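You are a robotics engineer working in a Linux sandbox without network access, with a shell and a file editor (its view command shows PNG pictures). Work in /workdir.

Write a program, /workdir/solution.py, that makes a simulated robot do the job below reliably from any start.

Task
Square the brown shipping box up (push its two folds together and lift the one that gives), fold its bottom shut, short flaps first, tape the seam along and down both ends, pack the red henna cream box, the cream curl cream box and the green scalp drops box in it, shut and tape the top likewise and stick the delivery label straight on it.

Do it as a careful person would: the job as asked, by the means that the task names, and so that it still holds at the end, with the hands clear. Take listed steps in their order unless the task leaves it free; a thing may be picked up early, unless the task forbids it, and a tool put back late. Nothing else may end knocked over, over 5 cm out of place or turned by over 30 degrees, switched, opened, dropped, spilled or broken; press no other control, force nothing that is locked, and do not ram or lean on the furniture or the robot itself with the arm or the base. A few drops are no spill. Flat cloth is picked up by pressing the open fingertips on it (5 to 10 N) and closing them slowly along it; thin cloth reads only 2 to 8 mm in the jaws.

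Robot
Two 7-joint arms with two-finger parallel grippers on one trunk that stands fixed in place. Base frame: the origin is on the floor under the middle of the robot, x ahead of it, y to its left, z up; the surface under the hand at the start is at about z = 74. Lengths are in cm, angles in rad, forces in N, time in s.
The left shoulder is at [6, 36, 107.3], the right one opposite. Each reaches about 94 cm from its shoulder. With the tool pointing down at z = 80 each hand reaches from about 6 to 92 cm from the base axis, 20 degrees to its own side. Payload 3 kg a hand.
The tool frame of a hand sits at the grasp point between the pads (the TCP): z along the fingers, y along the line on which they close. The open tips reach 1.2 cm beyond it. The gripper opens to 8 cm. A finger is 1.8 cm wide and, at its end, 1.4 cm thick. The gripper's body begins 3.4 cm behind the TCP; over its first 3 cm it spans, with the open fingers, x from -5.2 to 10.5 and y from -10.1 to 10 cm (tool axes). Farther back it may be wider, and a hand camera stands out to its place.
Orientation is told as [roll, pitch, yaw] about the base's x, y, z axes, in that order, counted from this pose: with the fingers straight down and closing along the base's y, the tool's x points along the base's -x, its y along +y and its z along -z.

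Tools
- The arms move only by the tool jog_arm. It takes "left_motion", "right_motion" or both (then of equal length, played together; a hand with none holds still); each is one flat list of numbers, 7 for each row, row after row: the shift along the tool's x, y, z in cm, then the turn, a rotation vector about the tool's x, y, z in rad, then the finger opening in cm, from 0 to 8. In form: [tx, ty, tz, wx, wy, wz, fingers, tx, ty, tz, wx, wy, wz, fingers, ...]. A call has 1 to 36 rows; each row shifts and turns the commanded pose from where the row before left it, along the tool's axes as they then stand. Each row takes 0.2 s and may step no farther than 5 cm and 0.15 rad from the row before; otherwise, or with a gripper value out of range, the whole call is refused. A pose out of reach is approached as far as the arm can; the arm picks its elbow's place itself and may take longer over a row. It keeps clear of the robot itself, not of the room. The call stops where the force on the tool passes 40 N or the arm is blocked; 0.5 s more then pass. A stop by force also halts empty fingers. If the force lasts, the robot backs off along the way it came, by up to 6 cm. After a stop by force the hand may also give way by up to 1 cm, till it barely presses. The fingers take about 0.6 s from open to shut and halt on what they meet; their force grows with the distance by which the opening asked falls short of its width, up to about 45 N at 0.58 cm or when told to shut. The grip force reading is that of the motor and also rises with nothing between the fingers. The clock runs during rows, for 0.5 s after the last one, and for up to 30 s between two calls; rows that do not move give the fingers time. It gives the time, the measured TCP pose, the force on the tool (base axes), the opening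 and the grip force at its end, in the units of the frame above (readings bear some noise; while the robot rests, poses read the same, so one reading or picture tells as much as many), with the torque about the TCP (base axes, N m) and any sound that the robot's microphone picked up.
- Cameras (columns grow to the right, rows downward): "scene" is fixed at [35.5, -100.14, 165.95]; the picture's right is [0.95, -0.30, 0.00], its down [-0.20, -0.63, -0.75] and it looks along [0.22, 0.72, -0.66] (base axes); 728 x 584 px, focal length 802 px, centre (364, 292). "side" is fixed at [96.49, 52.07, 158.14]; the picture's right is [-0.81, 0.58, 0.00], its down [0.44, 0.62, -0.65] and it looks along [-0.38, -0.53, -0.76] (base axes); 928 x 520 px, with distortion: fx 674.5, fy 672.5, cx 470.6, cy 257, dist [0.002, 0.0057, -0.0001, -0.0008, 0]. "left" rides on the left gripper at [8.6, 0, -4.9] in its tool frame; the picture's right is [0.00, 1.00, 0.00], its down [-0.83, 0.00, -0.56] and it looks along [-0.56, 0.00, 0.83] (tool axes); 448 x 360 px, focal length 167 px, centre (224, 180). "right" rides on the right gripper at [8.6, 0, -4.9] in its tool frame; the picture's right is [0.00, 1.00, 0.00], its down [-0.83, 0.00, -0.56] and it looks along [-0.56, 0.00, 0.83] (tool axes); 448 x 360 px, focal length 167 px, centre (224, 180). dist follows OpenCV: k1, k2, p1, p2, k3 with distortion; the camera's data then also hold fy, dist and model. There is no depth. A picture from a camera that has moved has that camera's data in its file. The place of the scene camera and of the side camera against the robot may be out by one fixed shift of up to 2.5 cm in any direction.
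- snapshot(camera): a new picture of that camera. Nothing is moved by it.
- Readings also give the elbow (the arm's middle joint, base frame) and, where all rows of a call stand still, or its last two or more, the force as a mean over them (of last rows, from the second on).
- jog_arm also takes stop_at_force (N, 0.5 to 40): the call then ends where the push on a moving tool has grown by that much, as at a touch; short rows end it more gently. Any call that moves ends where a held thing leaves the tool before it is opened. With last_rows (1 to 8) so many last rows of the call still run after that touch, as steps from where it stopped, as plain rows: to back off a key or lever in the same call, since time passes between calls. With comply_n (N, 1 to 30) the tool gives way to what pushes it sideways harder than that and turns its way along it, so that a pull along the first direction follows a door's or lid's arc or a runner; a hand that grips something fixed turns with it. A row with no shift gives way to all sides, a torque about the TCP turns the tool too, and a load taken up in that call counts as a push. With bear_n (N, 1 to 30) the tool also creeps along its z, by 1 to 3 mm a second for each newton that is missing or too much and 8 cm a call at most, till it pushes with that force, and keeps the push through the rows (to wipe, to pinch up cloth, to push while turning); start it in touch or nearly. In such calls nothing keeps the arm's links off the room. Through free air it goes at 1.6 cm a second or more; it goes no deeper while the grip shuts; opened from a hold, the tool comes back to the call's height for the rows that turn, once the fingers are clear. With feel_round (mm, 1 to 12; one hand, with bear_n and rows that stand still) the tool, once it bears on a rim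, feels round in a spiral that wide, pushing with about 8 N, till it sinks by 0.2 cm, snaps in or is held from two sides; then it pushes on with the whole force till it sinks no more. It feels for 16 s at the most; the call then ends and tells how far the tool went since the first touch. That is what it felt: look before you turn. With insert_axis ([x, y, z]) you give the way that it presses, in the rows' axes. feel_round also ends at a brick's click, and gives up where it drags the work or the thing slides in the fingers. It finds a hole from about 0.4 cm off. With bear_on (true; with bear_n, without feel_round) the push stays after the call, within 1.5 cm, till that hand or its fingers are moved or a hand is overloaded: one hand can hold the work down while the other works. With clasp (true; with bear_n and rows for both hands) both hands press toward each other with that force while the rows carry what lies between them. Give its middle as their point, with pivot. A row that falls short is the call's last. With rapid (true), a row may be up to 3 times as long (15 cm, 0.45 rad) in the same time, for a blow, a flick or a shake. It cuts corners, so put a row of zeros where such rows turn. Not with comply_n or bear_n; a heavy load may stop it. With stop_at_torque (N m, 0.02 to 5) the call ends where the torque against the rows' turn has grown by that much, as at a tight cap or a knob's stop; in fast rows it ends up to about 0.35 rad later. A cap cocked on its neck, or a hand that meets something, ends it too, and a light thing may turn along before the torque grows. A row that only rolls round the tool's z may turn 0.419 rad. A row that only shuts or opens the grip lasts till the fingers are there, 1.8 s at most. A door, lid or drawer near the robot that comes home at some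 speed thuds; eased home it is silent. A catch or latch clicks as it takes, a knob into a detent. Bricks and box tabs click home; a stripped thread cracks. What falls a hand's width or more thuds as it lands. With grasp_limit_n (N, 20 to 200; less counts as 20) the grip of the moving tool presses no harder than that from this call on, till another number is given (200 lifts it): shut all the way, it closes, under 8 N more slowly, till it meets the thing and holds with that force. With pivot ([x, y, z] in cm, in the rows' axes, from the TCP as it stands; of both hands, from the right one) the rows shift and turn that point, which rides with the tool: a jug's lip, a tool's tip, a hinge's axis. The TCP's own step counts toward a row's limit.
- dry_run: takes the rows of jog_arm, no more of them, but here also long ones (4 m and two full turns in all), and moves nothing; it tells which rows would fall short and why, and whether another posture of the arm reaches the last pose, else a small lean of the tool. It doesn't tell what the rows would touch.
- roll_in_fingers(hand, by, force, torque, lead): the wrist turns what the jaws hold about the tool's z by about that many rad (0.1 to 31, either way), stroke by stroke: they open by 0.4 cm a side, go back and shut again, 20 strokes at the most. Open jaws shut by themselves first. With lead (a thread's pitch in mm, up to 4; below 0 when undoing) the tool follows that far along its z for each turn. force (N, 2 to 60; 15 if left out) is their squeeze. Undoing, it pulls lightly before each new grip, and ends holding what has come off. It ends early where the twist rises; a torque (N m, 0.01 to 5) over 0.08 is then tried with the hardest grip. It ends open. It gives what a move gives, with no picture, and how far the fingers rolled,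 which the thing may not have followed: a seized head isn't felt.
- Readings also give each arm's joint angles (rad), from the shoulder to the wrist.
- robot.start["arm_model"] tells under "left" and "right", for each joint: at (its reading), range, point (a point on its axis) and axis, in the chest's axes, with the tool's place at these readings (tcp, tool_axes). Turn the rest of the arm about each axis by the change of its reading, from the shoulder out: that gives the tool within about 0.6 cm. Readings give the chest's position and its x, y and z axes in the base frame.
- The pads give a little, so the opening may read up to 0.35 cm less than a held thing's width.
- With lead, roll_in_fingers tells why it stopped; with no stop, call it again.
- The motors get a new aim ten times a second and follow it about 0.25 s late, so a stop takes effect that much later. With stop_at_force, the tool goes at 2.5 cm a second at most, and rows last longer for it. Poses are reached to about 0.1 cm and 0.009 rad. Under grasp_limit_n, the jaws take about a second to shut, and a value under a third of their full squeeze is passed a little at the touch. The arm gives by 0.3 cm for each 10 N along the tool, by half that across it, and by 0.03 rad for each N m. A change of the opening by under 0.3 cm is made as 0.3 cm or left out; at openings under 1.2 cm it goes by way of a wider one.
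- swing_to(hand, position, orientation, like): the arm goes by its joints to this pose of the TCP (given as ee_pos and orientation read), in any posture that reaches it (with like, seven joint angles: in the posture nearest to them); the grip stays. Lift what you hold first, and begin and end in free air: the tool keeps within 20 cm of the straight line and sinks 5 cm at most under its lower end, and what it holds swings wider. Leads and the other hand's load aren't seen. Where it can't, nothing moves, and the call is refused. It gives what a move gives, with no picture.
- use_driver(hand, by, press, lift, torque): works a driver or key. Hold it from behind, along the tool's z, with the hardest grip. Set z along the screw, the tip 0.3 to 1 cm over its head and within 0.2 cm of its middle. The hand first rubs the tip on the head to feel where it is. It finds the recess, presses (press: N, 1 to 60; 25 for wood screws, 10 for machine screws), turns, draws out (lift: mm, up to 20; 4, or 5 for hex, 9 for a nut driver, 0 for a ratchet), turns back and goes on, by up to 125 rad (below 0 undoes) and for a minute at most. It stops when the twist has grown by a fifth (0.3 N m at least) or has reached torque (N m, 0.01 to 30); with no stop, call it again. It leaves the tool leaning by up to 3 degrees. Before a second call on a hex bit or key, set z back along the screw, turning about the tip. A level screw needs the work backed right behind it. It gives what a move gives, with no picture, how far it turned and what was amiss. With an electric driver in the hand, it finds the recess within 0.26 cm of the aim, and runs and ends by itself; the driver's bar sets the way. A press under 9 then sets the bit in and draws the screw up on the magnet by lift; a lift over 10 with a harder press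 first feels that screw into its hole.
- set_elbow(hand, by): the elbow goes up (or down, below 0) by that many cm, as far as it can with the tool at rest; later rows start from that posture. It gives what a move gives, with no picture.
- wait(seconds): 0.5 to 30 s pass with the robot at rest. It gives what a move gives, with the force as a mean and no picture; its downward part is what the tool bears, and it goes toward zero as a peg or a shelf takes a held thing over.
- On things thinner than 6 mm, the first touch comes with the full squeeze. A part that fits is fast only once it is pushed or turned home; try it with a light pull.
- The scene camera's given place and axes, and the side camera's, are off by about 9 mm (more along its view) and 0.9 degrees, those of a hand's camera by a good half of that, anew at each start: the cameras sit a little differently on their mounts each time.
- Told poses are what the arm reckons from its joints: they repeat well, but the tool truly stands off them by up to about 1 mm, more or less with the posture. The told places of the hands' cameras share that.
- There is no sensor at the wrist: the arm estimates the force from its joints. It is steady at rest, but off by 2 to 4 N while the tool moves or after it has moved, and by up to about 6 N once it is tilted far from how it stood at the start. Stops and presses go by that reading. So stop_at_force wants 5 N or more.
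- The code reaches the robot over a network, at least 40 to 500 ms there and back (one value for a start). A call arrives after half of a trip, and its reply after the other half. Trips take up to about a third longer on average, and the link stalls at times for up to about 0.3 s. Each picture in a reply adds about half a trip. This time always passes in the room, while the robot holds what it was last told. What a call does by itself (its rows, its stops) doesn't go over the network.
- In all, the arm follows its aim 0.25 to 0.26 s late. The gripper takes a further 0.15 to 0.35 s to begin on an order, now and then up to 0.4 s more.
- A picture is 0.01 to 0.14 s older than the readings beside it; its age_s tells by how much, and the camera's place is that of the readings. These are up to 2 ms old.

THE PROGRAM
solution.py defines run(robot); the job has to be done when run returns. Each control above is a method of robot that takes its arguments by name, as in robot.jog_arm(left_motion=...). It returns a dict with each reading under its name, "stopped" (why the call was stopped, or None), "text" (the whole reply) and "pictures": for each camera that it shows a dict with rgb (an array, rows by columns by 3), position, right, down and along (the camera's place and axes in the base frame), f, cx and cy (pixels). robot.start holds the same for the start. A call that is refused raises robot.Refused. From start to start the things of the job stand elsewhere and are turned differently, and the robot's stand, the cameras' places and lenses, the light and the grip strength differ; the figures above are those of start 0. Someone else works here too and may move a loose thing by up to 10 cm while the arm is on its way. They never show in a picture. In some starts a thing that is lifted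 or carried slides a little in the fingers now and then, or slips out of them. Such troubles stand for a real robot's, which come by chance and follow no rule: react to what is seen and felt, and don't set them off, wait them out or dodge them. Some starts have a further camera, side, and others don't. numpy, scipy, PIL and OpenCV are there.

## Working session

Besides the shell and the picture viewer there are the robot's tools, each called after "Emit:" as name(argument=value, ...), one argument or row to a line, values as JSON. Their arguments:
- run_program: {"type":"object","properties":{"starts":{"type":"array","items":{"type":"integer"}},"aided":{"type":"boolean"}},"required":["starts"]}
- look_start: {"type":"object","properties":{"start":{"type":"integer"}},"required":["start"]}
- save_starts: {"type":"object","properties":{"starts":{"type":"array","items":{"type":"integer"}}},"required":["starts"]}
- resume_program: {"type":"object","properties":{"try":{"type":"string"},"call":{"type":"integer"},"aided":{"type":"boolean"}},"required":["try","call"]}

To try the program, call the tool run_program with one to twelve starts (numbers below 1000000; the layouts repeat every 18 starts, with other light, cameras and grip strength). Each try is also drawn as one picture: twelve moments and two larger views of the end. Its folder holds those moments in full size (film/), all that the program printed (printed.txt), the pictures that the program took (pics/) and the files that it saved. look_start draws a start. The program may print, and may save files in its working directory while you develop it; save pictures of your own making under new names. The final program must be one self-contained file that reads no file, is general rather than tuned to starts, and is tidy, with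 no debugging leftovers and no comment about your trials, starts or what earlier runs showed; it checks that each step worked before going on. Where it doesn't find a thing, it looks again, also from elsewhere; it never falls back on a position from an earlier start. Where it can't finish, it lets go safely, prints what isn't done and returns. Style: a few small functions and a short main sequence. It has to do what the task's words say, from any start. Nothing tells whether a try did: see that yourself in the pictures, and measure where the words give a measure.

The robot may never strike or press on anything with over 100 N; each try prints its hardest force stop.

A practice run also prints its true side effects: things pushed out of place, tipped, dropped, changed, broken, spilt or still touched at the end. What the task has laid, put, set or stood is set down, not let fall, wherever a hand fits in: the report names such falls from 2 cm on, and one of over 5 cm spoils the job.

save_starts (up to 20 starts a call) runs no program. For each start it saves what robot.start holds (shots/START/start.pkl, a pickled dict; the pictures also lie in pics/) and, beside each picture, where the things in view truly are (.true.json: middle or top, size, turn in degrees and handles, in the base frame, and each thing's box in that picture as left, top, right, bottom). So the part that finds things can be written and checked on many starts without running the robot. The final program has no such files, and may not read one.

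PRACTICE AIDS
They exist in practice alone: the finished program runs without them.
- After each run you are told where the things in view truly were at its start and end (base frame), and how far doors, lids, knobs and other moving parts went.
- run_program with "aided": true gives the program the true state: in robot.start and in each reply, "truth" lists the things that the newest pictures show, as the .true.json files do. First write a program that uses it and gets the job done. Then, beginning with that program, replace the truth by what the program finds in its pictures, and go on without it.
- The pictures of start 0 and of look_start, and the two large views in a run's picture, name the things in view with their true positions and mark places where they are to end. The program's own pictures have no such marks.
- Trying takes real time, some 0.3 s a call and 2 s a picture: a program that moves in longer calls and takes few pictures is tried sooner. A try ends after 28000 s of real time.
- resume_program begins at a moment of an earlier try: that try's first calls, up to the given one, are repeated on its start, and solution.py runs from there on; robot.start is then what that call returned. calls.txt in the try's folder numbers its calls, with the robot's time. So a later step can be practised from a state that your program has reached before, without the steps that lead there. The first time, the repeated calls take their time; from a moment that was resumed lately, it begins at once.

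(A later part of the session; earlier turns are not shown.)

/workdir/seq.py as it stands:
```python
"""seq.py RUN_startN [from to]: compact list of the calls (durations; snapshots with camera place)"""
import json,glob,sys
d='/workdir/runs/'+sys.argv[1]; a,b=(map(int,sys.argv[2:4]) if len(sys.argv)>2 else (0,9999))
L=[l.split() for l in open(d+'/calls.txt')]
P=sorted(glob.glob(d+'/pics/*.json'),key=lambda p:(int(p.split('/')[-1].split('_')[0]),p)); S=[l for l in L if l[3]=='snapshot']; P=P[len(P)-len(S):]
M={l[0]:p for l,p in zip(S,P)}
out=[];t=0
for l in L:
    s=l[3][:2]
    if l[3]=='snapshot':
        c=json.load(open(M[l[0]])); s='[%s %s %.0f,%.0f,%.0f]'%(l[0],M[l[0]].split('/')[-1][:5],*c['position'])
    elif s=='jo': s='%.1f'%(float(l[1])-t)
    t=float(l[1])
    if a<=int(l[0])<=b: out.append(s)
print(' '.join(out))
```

Emit:
run_program(
  starts=[236,237,238,239,240,241],
)

```text
start 236: the program ran to its end; ended at 815 s after 418 calls; force stops 0; side effects: none; picture: runs/117_start236/film.png
truly, at the start (base frame, cm): brown shipping box middle [70.6, -16.3, 74.2], turned -79.0 degrees; red henna cream box middle [55.9, 2.2, 75.8], turned -84.0 degrees; brown shipping box inside top [66.2, -17.2, 82.8], turned -79.0 degrees; cream curl cream box middle [44.5, 21.7, 75.9], turned -123.0 degrees; green scalp drops box middle [70.7, 22.0, 75.8], turned 92.0 degrees; delivery label middle [80.2, 10.6, 81.5], turned -77.0 degrees; brown shipping box back bottom flap middle [64.5, -34.8, 75.2], turned to 0.0 degrees (shut 90.0, open 0.0); brown shipping box front bottom flap middle [61.4, -18.1, 74.2], turned to 0.0 degrees (shut 90.0, open 0.0); brown shipping box right bottom flap middle [65.6, -38.2, 74.5], turned to -0.0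 degrees (shut 90.0, open 0.0); brown shipping box back wall middle [73.8, -33.0, 75.2], turned to 178.0 degrees (shut 90.0, open 0.0); brown shipping box left bottom flap middle [61.1, -14.6, 74.9], turned to 0.0 degrees (shut 90.0, open 0.0); brown shipping box right wall middle [74.4, -36.5, 74.5], turned to 2.0 degrees (shut 90.0, open 0.0); brown shipping box left wall middle [69.9, -12.9, 74.9], turned to 2.0 degrees (shut 90.0, open 0.0); red tape gun middle [53.6, -48.6, 76.9], turned -14.0 degrees; brown shipping box back top flap middle [83.0, -31.3, 75.2], turned to 0.0 degrees (shut 90.0, open 0.0); brown shipping box right top flap middle [83.2, -34.8, 74.5], turned to -0.0 degrees (shut 90.0, open 0.0)
truly, at the end (base frame, cm): brown shipping box middle [60.3, -22.7, 79.2], turned -149.0 degrees; red henna cream box middle [55.8, -15.1, 80.1], turned -148.0 degrees; brown shipping box inside top [55.8, -15.3, 74.8], turned -149.0 degrees; cream curl cream box middle [57.4, -13.8, 76.5], turned -150.0 degrees; green scalp drops box middle [53.1, -16.7, 76.4], turned -148.0 degrees; delivery label middle [58.2, -18.6, 84.5], turned -59.0 degrees; red tape gun middle [52.8, -49.2, 76.9], turned -12.0 degrees; brown shipping box right top flap middle [49.0, -19.4, 83.9], turned to 90.0 degrees (shut 90.0, open 0.0); brown shipping box front top flap middle [58.1, -19.0, 84.3], turned to 90.2 degrees (shut 90.0, open 0.0); brown shipping box right wall middle [45.3, -21.6, 79.2], turned to 89.2 degrees (shut 90.0, open 0.0); brown shipping box back top flap middle [53.4, -11.6, 84.3], turned to 90.2 degrees (shut 90.0, open 0.0); brown shipping box back wall middle [51.1, -8.0, 79.2], turned to 90.8 degrees (shut 90.0, open 0.0); brown shipping box right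 bottom flap middle [49.0, -19.4, 74.5], turned to 89.7 degrees (shut 90.0, open 0.0)
truly, parts that move: brown shipping box back bottom flap turns from 90 (shut) to 0 (open) degrees: 0 at the start, -7.6 to 90.4 on the way, 90 at the end; brown shipping box front bottom flap turns from 90 (shut) to 0 (open) degrees: 0 at the start, -4.5 to 90.3 on the way, 90 at the end; brown shipping box right bottom flap turns from 90 (shut) to 0 (open) degrees: -0 at the start, -0 to 146.5 on the way, 89.7 at the end; brown shipping box back wall turns from 90 (shut) to 0 (open) degrees: 178 at the start, 79.8 to 178 on the way, 90.8 at the end; brown shipping box left bottom flap turns from 90 (shut) to 0 (open) degrees: 0 at the start, 0 to 145.6 on the way, 89.7 at the end; brown shipping box right wall turns from 90 (shut) to 0 (open) degrees: 2 at the start, 2 to 100.2 on the way, 89.2 at the end; brown shipping box left wall turns from 90 (shut) to 0 (open) degrees: 2 at the start, 2 to 100.2 on the way, 89.2 at the end; brown shipping box back top flap turns from 90 (shut) to 0 (open) degrees: 0 at the start, -1.5 to 90.3 on the way, 90.2 at the end

start 237: the program ran to its end; ended at 882 s after 459 calls; force stops 1, the hardest at 40 N; side effects: none; picture: runs/117_start237/film.png
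truly, at the start (base frame, cm): red henna cream box middle [58.5, 1.8, 75.8], turned -82.0 degrees; brown shipping box inside top [61.9, -10.3, 82.8], turned -169.0 degrees; cream curl cream box middle [47.7, 14.0, 75.9], turned 38.0 degrees; green scalp drops box middle [67.9, 13.2, 75.8], turned 25.0 degrees; delivery label middle [77.9, 1.1, 81.5], turned -84.0 degrees; brown shipping box front top flap middle [64.5, -23.9, 74.2], turned to 0.0 degrees (shut 90.0, open 0.0); brown shipping box back top flap middle [47.9, -27.2, 75.2], turned to 0.0 degrees (shut 90.0, open 0.0); brown shipping box left top flap middle [67.9, -22.9, 74.9], turned to 0.0 degrees (shut 90.0, open 0.0); brown shipping box back wall middle [46.1, -18.0, 75.2], turned to 178.0 degrees (shut 90.0, open 0.0); brown shipping box left wall middle [66.2, -14.0, 74.9], turned to 2.0 degrees (shut 90.0, open 0.0); brown shipping box right top flap middle [44.4, -27.5, 74.5], turned to -0.0 degrees (shut 90.0, open 0.0); brown shipping box right wall middle [42.6, -18.6, 74.5], turned to 2.0 degrees (shut 90.0, open 0.0); brown shipping box front bottom flap middle [61.0, -5.5, 74.2], turned to 0.0 degrees (shut 90.0, open 0.0); brown shipping box back bottom flap middle [44.3, -8.8, 75.2], turned to 0.0 degrees (shut 90.0, open 0.0); brown shipping box left bottom flap middle [64.5, -5.2, 74.9], turned to 0.0 degrees (shut 90.0, open 0.0); brown shipping box right bottom flap middle [40.9, -9.8, 74.5], turned to -0.0 degrees (shut 90.0, open 0.0)
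truly, at the end (base frame, cm): brown shipping box middle [55.5, -28.2, 79.2], turned -171.0 degrees; red henna cream box middle [53.9, -19.5, 80.1], turned -169.0 degrees; brown shipping box inside top [54.2, -19.6, 74.8], turned -171.0 degrees; cream curl cream box middle [56.1, -19.2, 76.5], turned 9.0 degrees; green scalp drops box middle [50.8, -19.9, 76.4], turned 10.0 degrees; delivery label middle [54.5, -23.6, 84.5], turned -81.0 degrees; brown shipping box front top flap middle [54.8, -24.0, 84.3], turned to 90.2 degrees (shut 90.0, open 0.0); brown shipping box right top flap middle [46.1, -20.8, 83.9], turned to 89.9 degrees (shut 90.0, open 0.0); brown shipping box right wall middle [41.8, -21.5, 79.2], turned to 88.0 degrees (shut 90.0, open 0.0); brown shipping box left top flap middle [61.7, -18.6, 83.9], turned to 89.9 degrees (shut 90.0, open 0.0); brown shipping box back top flap middle [52.9, -15.4, 84.3], turned to 90.2 degrees (shut 90.0, open 0.0); brown shipping box front bottom flap middle [54.8, -24.0, 74.2], turned to 90.0 degrees (shut 90.0, open 0.0); brown shipping box right bottom flap middle [46.1, -20.8, 74.5], turned to 89.7 degrees (shut 90.0, open 0.0)
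truly, parts that move: brown shipping box front top flap turns from 90 (shut) to 0 (open) degrees: 0 at the start, -1 to 90.3 on the way, 90.2 at the end; brown shipping box back top flap turns from 90 (shut) to 0 (open) degrees: 0 at the start, -3.8 to 90.3 on the way, 90.2 at the end; brown shipping box left top flap turns from 90 (shut) to 0 (open) degrees: 0 at the start, -1.4 to 148.1 on the way, 89.9 at the end; brown shipping box back wall turns from 90 (shut) to 0 (open) degrees: 178 at the start, 80.9 to 178 on the way, 92 at the end; brown shipping box left wall turns from 90 (shut) to 0 (open) degrees: 2 at the start, 2 to 99.1 on the way, 88 at the end; brown shipping box right top flap turns from 90 (shut) to 0 (open) degrees: -0 at the start, -0 to 147.7 on the way, 89.9 at the end; brown shipping box right wall turns from 90 (shut) to 0 (open) degrees: 2 at the start, 2 to 99.1 on the way, 88 at the end; brown shipping box front bottom flap turns from 90 (shut) to 0 (open) degrees: 0 at the start, -4.3 to 90.3 on the way, 90 at the end
Trouble with the label: stopped in row 4 (right hand): the force on the tool passed its limit at 40 N (the readings are from after the stop); the commanded pose is now the measured one

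start 238: the program ran to its end; ended at 871 s after 422 calls; force stops 0; side effects: none; picture: runs/117_start238/film.png
truly, at the start (base frame, cm): brown shipping box middle [52.5, -19.5, 74.2], turned -83.0 degrees; red henna cream box middle [68.3, -2.9, 75.8], turned -109.0 degrees; brown shipping box inside top [48.1, -20.1, 82.8], turned -83.0 degrees; cream curl cream box middle [67.8, 8.6, 75.9], turned -68.0 degrees; green scalp drops box middle [67.1, 22.6, 75.8], turned -128.0 degrees; delivery label middle [82.6, -3.8, 81.5], turned -72.0 degrees; brown shipping box back bottom flap middle [45.4, -37.5, 75.2], turned to 0.0 degrees (shut 90.0, open 0.0); brown shipping box back wall middle [54.7, -36.4, 75.2], turned to 178.0 degrees (shut 90.0, open 0.0); brown shipping box front bottom flap middle [43.2, -20.7, 74.2], turned to 0.0 degrees (shut 90.0, open 0.0); brown shipping box right bottom flap middle [46.2, -41.0, 74.5], turned to -0.0 degrees (shut 90.0, open 0.0); brown shipping box left bottom flap middle [43.2, -17.1, 74.9], turned to 0.0 degrees (shut 90.0, open 0.0); brown shipping box right wall middle [55.1, -39.9, 74.5], turned to 2.0 degrees (shut 90.0, open 0.0); brown shipping box left wall middle [52.1, -16.0, 74.9], turned to 2.0 degrees (shut 90.0, open 0.0); brown shipping box back top flap middle [64.0, -35.2, 75.2], turned to 0.0 degrees (shut 90.0, open 0.0); brown shipping box right top flap middle [64.0, -38.7, 74.5], turned to -0.0 degrees (shut 90.0, open 0.0); brown shipping box front top flap middle [61.8, -18.3, 74.2], turned to 0.0 degrees (shut 90.0, open 0.0)
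truly, at the end (base frame, cm): brown shipping box middle [51.9, -25.3, 79.2], turned -161.0 degrees; red henna cream box middle [48.7, -17.0, 80.1], turned -160.0 degrees; brown shipping box inside top [49.1, -17.1, 74.8], turned -161.0 degrees; cream curl cream box middle [51.0, -16.4, 76.5], turned 20.0 degrees; green scalp drops box middle [45.9, -18.0, 76.4], turned -161.0 degrees; delivery label middle [50.2, -20.9, 84.5], turned -72.0 degrees; brown shipping box front top flap middle [50.5, -21.2, 84.3], turned to 90.2 degrees (shut 90.0, open 0.0); red tape gun middle [60.3, -63.3, 76.9], turned 18.0 degrees; brown shipping box right top flap middle [41.3, -19.6, 83.9], turned to 89.9 degrees (shut 90.0, open 0.0); brown shipping box right wall middle [37.3, -21.1, 79.2], turned to 87.9 degrees (shut 90.0, open 0.0); brown shipping box left top flap middle [56.3, -14.8, 83.9], turned to 89.9 degrees (shut 90.0, open 0.0); brown shipping box back top flap middle [47.1, -13.2, 84.3], turned to 90.2 degrees (shut 90.0, open 0.0); brown shipping box front bottom flap middle [50.5, -21.2, 74.2], turned to 90.0 degrees (shut 90.0, open 0.0); brown shipping box back wall middle [45.7, -9.1, 79.2], turned to 92.1 degrees (shut 90.0, open 0.0)
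truly, parts that move: brown shipping box back bottom flap turns from 90 (shut) to 0 (open) degrees: 0 at the start, -7.7 to 90.5 on the way, 90 at the end; brown shipping box back wall turns from 90 (shut) to 0 (open) degrees: 178 at the start, 80.4 to 178 on the way, 92.1 at the end; brown shipping box front bottom flap turns from 90 (shut) to 0 (open) degrees: 0 at the start, -4.5 to 90.4 on the way, 90 at the end; brown shipping box right bottom flap turns from 90 (shut) to 0 (open) degrees: -0 at the start, -0 to 148.3 on the way, 89.7 at the end; brown shipping box left bottom flap turns from 90 (shut) to 0 (open) degrees: 0 at the start, 0 to 145.9 on the way, 89.7 at the end; brown shipping box right wall turns from 90 (shut) to 0 (open) degrees: 2 at the start, 2 to 99.6 on the way, 87.9 at the end; brown shipping box left wall turns from 90 (shut) to 0 (open) degrees: 2 at the start, 2 to 99.6 on the way, 87.9 at the end; brown shipping box back top flap turns from 90 (shut) to 0 (open) degrees: 0 at the start, -0.9 to 90.3 on the way, 90.2 at the end

start 239: the program ran to its end; ended at 925 s after 386 calls; force stops 0; side effects: none; picture: runs/117_start239/film.png
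truly, at the start (base frame, cm): brown shipping box middle [61.1, -17.3, 74.2], turned -90.0 degrees; red henna cream box middle [50.0, 9.5, 75.8], turned 6.0 degrees; brown shipping box inside top [56.6, -17.3, 82.8], turned -90.0 degrees; cream curl cream box middle [69.6, 15.2, 75.9], turned 118.0 degrees; green scalp drops box middle [64.3, 30.7, 75.8], turned 115.0 degrees; delivery label middle [85.9, 1.9, 81.5], turned -88.0 degrees; brown shipping box left wall middle [61.0, -13.8, 74.9], turned to 2.0 degrees (shut 90.0, open 0.0); brown shipping box left top flap middle [70.0, -13.7, 74.9], turned to 0.0 degrees (shut 90.0, open 0.0); brown shipping box left bottom flap middle [52.0, -13.9, 74.9], turned to 0.0 degrees (shut 90.0, open 0.0); brown shipping box front top flap middle [70.5, -17.2, 74.2], turned to 0.0 degrees (shut 90.0, open 0.0); brown shipping box front bottom flap middle [51.7, -17.4, 74.2], turned to 0.0 degrees (shut 90.0, open 0.0); brown shipping box back wall middle [61.2, -34.3, 75.2], turned to 178.0 degrees (shut 90.0, open 0.0); brown shipping box back top flap middle [70.6, -34.2, 75.2], turned to 0.0 degrees (shut 90.0, open 0.0); brown shipping box back bottom flap middle [51.8, -34.4, 75.2], turned to 0.0 degrees (shut 90.0, open 0.0); brown shipping box right wall middle [61.2, -37.8, 74.5], turned to 2.0 degrees (shut 90.0, open 0.0); brown shipping box right top flap middle [70.2, -37.7, 74.5], turned to -0.0 degrees (shut 90.0, open 0.0)
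truly, at the end (base frame, cm): brown shipping box middle [58.7, -23.1, 79.2], turned -150.0 degrees; red henna cream box middle [54.0, -15.5, 80.1], turned 32.0 degrees; brown shipping box inside top [54.4, -15.5, 74.8], turned -150.0 degrees; cream curl cream box middle [56.1, -14.5, 76.5], turned -149.0 degrees; green scalp drops box middle [51.6, -17.2, 76.4], turned -149.0 degrees; delivery label middle [56.8, -19.1, 84.5], turned -60.0 degrees; brown shipping box right top flap middle [47.3, -19.5, 83.9], turned to 89.9 degrees (shut 90.0, open 0.0); brown shipping box front top flap middle [56.6, -19.3, 84.3], turned to 90.2 degrees (shut 90.0, open 0.0); brown shipping box right wall middle [43.6, -21.7, 79.2], turned to 88.0 degrees (shut 90.0, open 0.0); brown shipping box back top flap middle [51.7, -12.0, 84.3], turned to 90.2 degrees (shut 90.0, open 0.0); brown shipping box right bottom flap middle [47.3, -19.5, 74.5], turned to 89.7 degrees (shut 90.0, open 0.0); brown shipping box back wall middle [49.6, -8.3, 79.2], turned to 92.0 degrees (shut 90.0, open 0.0)
truly, parts that move: brown shipping box left wall turns from 90 (shut) to 0 (open) degrees: 2 at the start, 2 to 99.7 on the way, 88 at the end; brown shipping box left top flap turns from 90 (shut) to 0 (open) degrees: 0 at the start, -1.4 to 148.8 on the way, 89.9 at the end; brown shipping box left bottom flap turns from 90 (shut) to 0 (open) degrees: 0 at the start, 0 to 146.8 on the way, 89.7 at the end; brown shipping box front top flap turns from 90 (shut) to 0 (open) degrees: 0 at the start, 0 to 90.3 on the way, 90.2 at the end; brown shipping box front bottom flap turns from 90 (shut) to 0 (open) degrees: 0 at the start, -4.4 to 90.5 on the way, 90 at the end; brown shipping box back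 wall turns from 90 (shut) to 0 (open) degrees: 178 at the start, 80.3 to 178 on the way, 92 at the end; brown shipping box back top flap turns from 90 (shut) to 0 (open) degrees: 0 at the start, -1.1 to 90.2 on the way, 90.2 at the end; brown shipping box back bottom flap turns from 90 (shut) to 0 (open) degrees: 0 at the start, -7.2 to 90.5 on the way, 90 at the end

start 240: the program ran to its end; ended at 1904 s after 831 calls; force stops 0; side effects: none; picture: runs/117_start240/film.png
truly, at the start (base frame, cm): red henna cream box middle [67.5, -5.2, 75.8], turned -112.0 degrees; brown shipping box inside top [73.9, -28.3, 82.8], turned 165.0 degrees; cream curl cream box middle [52.9, 6.6, 75.9], turned 174.0 degrees; green scalp drops box middle [58.5, 23.1, 75.8], turned 142.0 degrees; delivery label middle [80.2, 2.7, 81.5], turned -93.0 degrees; brown shipping box back top flap middle [54.0, -37.4, 75.2], turned to 0.0 degrees (shut 90.0, open 0.0); brown shipping box right top flap middle [50.7, -36.1, 74.5], turned to -0.0 degrees (shut 90.0, open 0.0); brown shipping box back wall middle [56.4, -28.3, 75.2], turned to 178.0 degrees (shut 90.0, open 0.0); brown shipping box back bottom flap middle [58.7, -19.2, 75.2], turned to 0.0 degrees (shut 90.0, open 0.0); brown shipping box right bottom flap middle [55.2, -18.7, 74.5], turned to -0.0 degrees (shut 90.0, open 0.0); label feeder middle [82.8, 2.6, 77.7], turned -93.0 degrees; brown shipping box front top flap middle [70.4, -41.7, 74.2], turned to 0.0 degrees (shut 90.0, open 0.0); brown shipping box left top flap middle [73.9, -42.2, 74.9], turned to 0.0 degrees (shut 90.0, open 0.0); brown shipping box left wall middle [76.2, -33.5, 74.9], turned to 2.0 degrees (shut 90.0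, open 0.0); brown shipping box front bottom flap middle [75.2, -23.5, 74.2], turned to 0.0 degrees (shut 90.0, open 0.0)
truly, at the end (base frame, cm): brown shipping box middle [59.2, -24.6, 79.2], turned -155.0 degrees; red henna cream box middle [55.3, -16.7, 80.1], turned 27.0 degrees; brown shipping box inside top [55.5, -16.7, 74.8], turned -155.0 degrees; cream curl cream box middle [57.2, -15.9, 76.5], turned -156.0 degrees; green scalp drops box middle [52.7, -18.1, 76.4], turned -155.0 degrees; delivery label middle [57.4, -20.7, 84.5], turned -64.0 degrees; brown shipping box right top flap middle [48.1, -20.1, 83.9], turned to 89.9 degrees (shut 90.0, open 0.0); brown shipping box front top flap middle [57.3, -20.7, 84.3], turned to 90.2 degrees (shut 90.0, open 0.0); brown shipping box right wall middle [44.3, -22.0, 79.2], turned to 88.5 degrees (shut 90.0, open 0.0); red tape gun middle [70.8, -58.7, 76.9], turned 31.0 degrees; brown shipping box back top flap middle [53.2, -12.9, 84.3], turned to 90.2 degrees (shut 90.0, open 0.0); brown shipping box left top flap middle [62.5, -13.6, 83.9], turned to 89.9 degrees (shut 90.0, open 0.0); brown shipping box front bottom flap middle [57.3, -20.7, 74.2], turned to 90.0 degrees (shut 90.0, open 0.0); brown shipping box back wall middle [51.4, -9.0, 79.2], turned to 91.5 degrees (shut 90.0, open 0.0)
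truly, parts that move: brown shipping box back top flap turns from 90 (shut) to 0 (open) degrees: 0 at the start, -0.3 to 90.3 on the way, 90.2 at the end; brown shipping box right top flap turns from 90 (shut) to 0 (open) degrees: -0 at the start, -0 to 146.3 on the way, 89.9 at the end; brown shipping box back wall turns from 90 (shut) to 0 (open) degrees: 178 at the start, 80.5 to 178 on the way, 91.5 at the end; brown shipping box back bottom flap turns from 90 (shut) to 0 (open) degrees: 0 at the start, -7.3 to 90.4 on the way, 90 at the end; brown shipping box right bottom flap turns from 90 (shut) to 0 (open) degrees: -0 at the start, -0 to 145.1 on the way, 89.8 at the end; brown shipping box front top flap turns from 90 (shut) to 0 (open) degrees: 0 at the start, 0 to 90.3 on the way, 90.2 at the end; brown shipping box left top flap turns from 90 (shut) to 0 (open) degrees: 0 at the start, -1.4 to 146.1 on the way, 89.9 at the end; brown shipping box left wall turns from 90 (shut) to 0 (open) degrees: 2 at the start, 2 to 99.5 on the way, 88.5 at the end
Trouble with taping the bottom: the gun slipped out of the hand
Trouble with turning the box over: the gun upside down slipped out of the hand
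Trouble with turning the box over: the fallen gun slipped out of the hand
Trouble with packing the green carton: the green slipped out of the hand
Trouble with taping the top: the gun slipped out of the hand

start 241: the program ran to its end; ended at 930 s after 414 calls; force stops 0; side effects: none; picture: runs/117_start241/film.png
truly, at the start (base frame, cm): brown shipping box middle [58.0, -11.7, 74.2], turned -120.0 degrees; red henna cream box middle [53.9, 8.2, 75.8], turned 96.0 degrees; brown shipping box inside top [54.2, -9.5, 82.8], turned -120.0 degrees; cream curl cream box middle [59.2, 17.8, 75.9], turned -92.0 degrees; green scalp drops box middle [68.5, 31.5, 75.8], turned 96.0 degrees; delivery label middle [73.6, 16.7, 81.5], turned -66.0 degrees; brown shipping box back top flap middle [57.7, -31.1, 75.2], turned to 0.0 degrees (shut 90.0, open 0.0); brown shipping box back wall middle [49.6, -26.4, 75.2], turned to 178.0 degrees (shut 90.0, open 0.0); brown shipping box front top flap middle [66.2, -16.3, 74.2], turned to 0.0 degrees (shut 90.0, open 0.0); brown shipping box left top flap middle [67.6, -13.1, 74.9], turned to 0.0 degrees (shut 90.0, open 0.0); brown shipping box left wall middle [59.8, -8.6, 74.9], turned to 2.0 degrees (shut 90.0, open 0.0); brown shipping box back bottom flap middle [41.4, -21.7, 75.2], turned to 0.0 degrees (shut 90.0, open 0.0); label feeder middle [75.9, 17.8, 77.7], turned -66.0 degrees; brown shipping box left bottom flap middle [52.0, -4.2, 74.9], turned to 0.0 degrees (shut 90.0, open 0.0); red tape gun middle [56.1, -57.0, 76.9], turned 31.0 degrees; brown shipping box front bottom flap middle [49.9, -7.0, 74.2], turned to 0.0 degrees (shut 90.0, open 0.0)
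truly, at the end (base frame, cm): brown shipping box middle [58.9, -23.3, 79.2], turned -152.0 degrees; brown shipping box inside top [54.8, -15.6, 74.8], turned -152.0 degrees; cream curl cream box middle [56.4, -14.3, 76.5], turned -153.0 degrees; green scalp drops box middle [51.7, -17.1, 76.5], turned -152.0 degrees; delivery label middle [56.9, -19.3, 84.5], turned -62.0 degrees; red tape gun middle [56.7, -56.9, 76.9], turned 31.0 degrees; brown shipping box right top flap middle [47.6, -19.4, 83.9], turned to 90.0 degrees (shut 90.0, open 0.0); brown shipping box front top flap middle [56.9, -19.5, 84.3], turned to 90.2 degrees (shut 90.0, open 0.0); brown shipping box right wall middle [43.8, -21.6, 79.2], turned to 88.0 degrees (shut 90.0, open 0.0); label feeder middle [75.9, 17.8, 77.7], turned -66.0 degrees; brown shipping box back top flap middle [52.2, -12.1, 84.3], turned to 90.2 degrees (shut 90.0, open 0.0); brown shipping box back wall middle [50.2, -8.3, 79.2], turned to 92.0 degrees (shut 90.0, open 0.0)
truly, parts that move: brown shipping box back top flap turns from 90 (shut) to 0 (open) degrees: 0 at the start, -2.7 to 90.3 on the way, 90.2 at the end; brown shipping box back wall turns from 90 (shut) to 0 (open) degrees: 178 at the start, 80.5 to 178 on the way, 92 at the end; brown shipping box front top flap turns from 90 (shut) to 0 (open) degrees: 0 at the start, -0.1 to 90.3 on the way, 90.2 at the end; brown shipping box left top flap turns from 90 (shut) to 0 (open) degrees: 0 at the start, -0.4 to 148 on the way, 90 at the end; brown shipping box left wall turns from 90 (shut) to 0 (open) degrees: 2 at the start, 2 to 99.5 on the way, 88 at the end; brown shipping box back bottom flap turns from 90 (shut) to 0 (open) degrees: 0 at the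 start, -7 to 90.5 on the way, 90 at the end; brown shipping box left bottom flap turns from 90 (shut) to 0 (open) degrees: 0 at the start, 0 to 143.5 on the way, 89.7 at the end; brown shipping box front bottom flap turns from 90 (shut) to 0 (open) degrees: 0 at the start, -4.3 to 90.3 on the way, 90 at the end
```

```bash
cd /workdir; python3 proof.py 117; python3 seq.py 117_start237 400 459
```

```text
1.3 [401 451_l 66,8,95] 3.7 2.2 1.6 3.6 [406 456_l 65,8,101] 4.2 3.2 1.6 4.0 sw sw 2.4 [414 465_r 47,-25,98] 1.1 1.4 0.8 0.9 1.5 0.8 0.8 1.6 0.8 1.0 1.6 0.8 0.8 1.4 1.6 1.4 2.9 sw sw sw sw 2.5 [437 488_r 47,-25,98] 1.1 1.6 0.8 0.9 1.6 0.8 0.8 1.6 0.8 1.0 1.6 0.8 0.9 1.5 0.8 1.8 [454 506_r 47,-25,98] 1.8 1.4 2.0 sw sw
```

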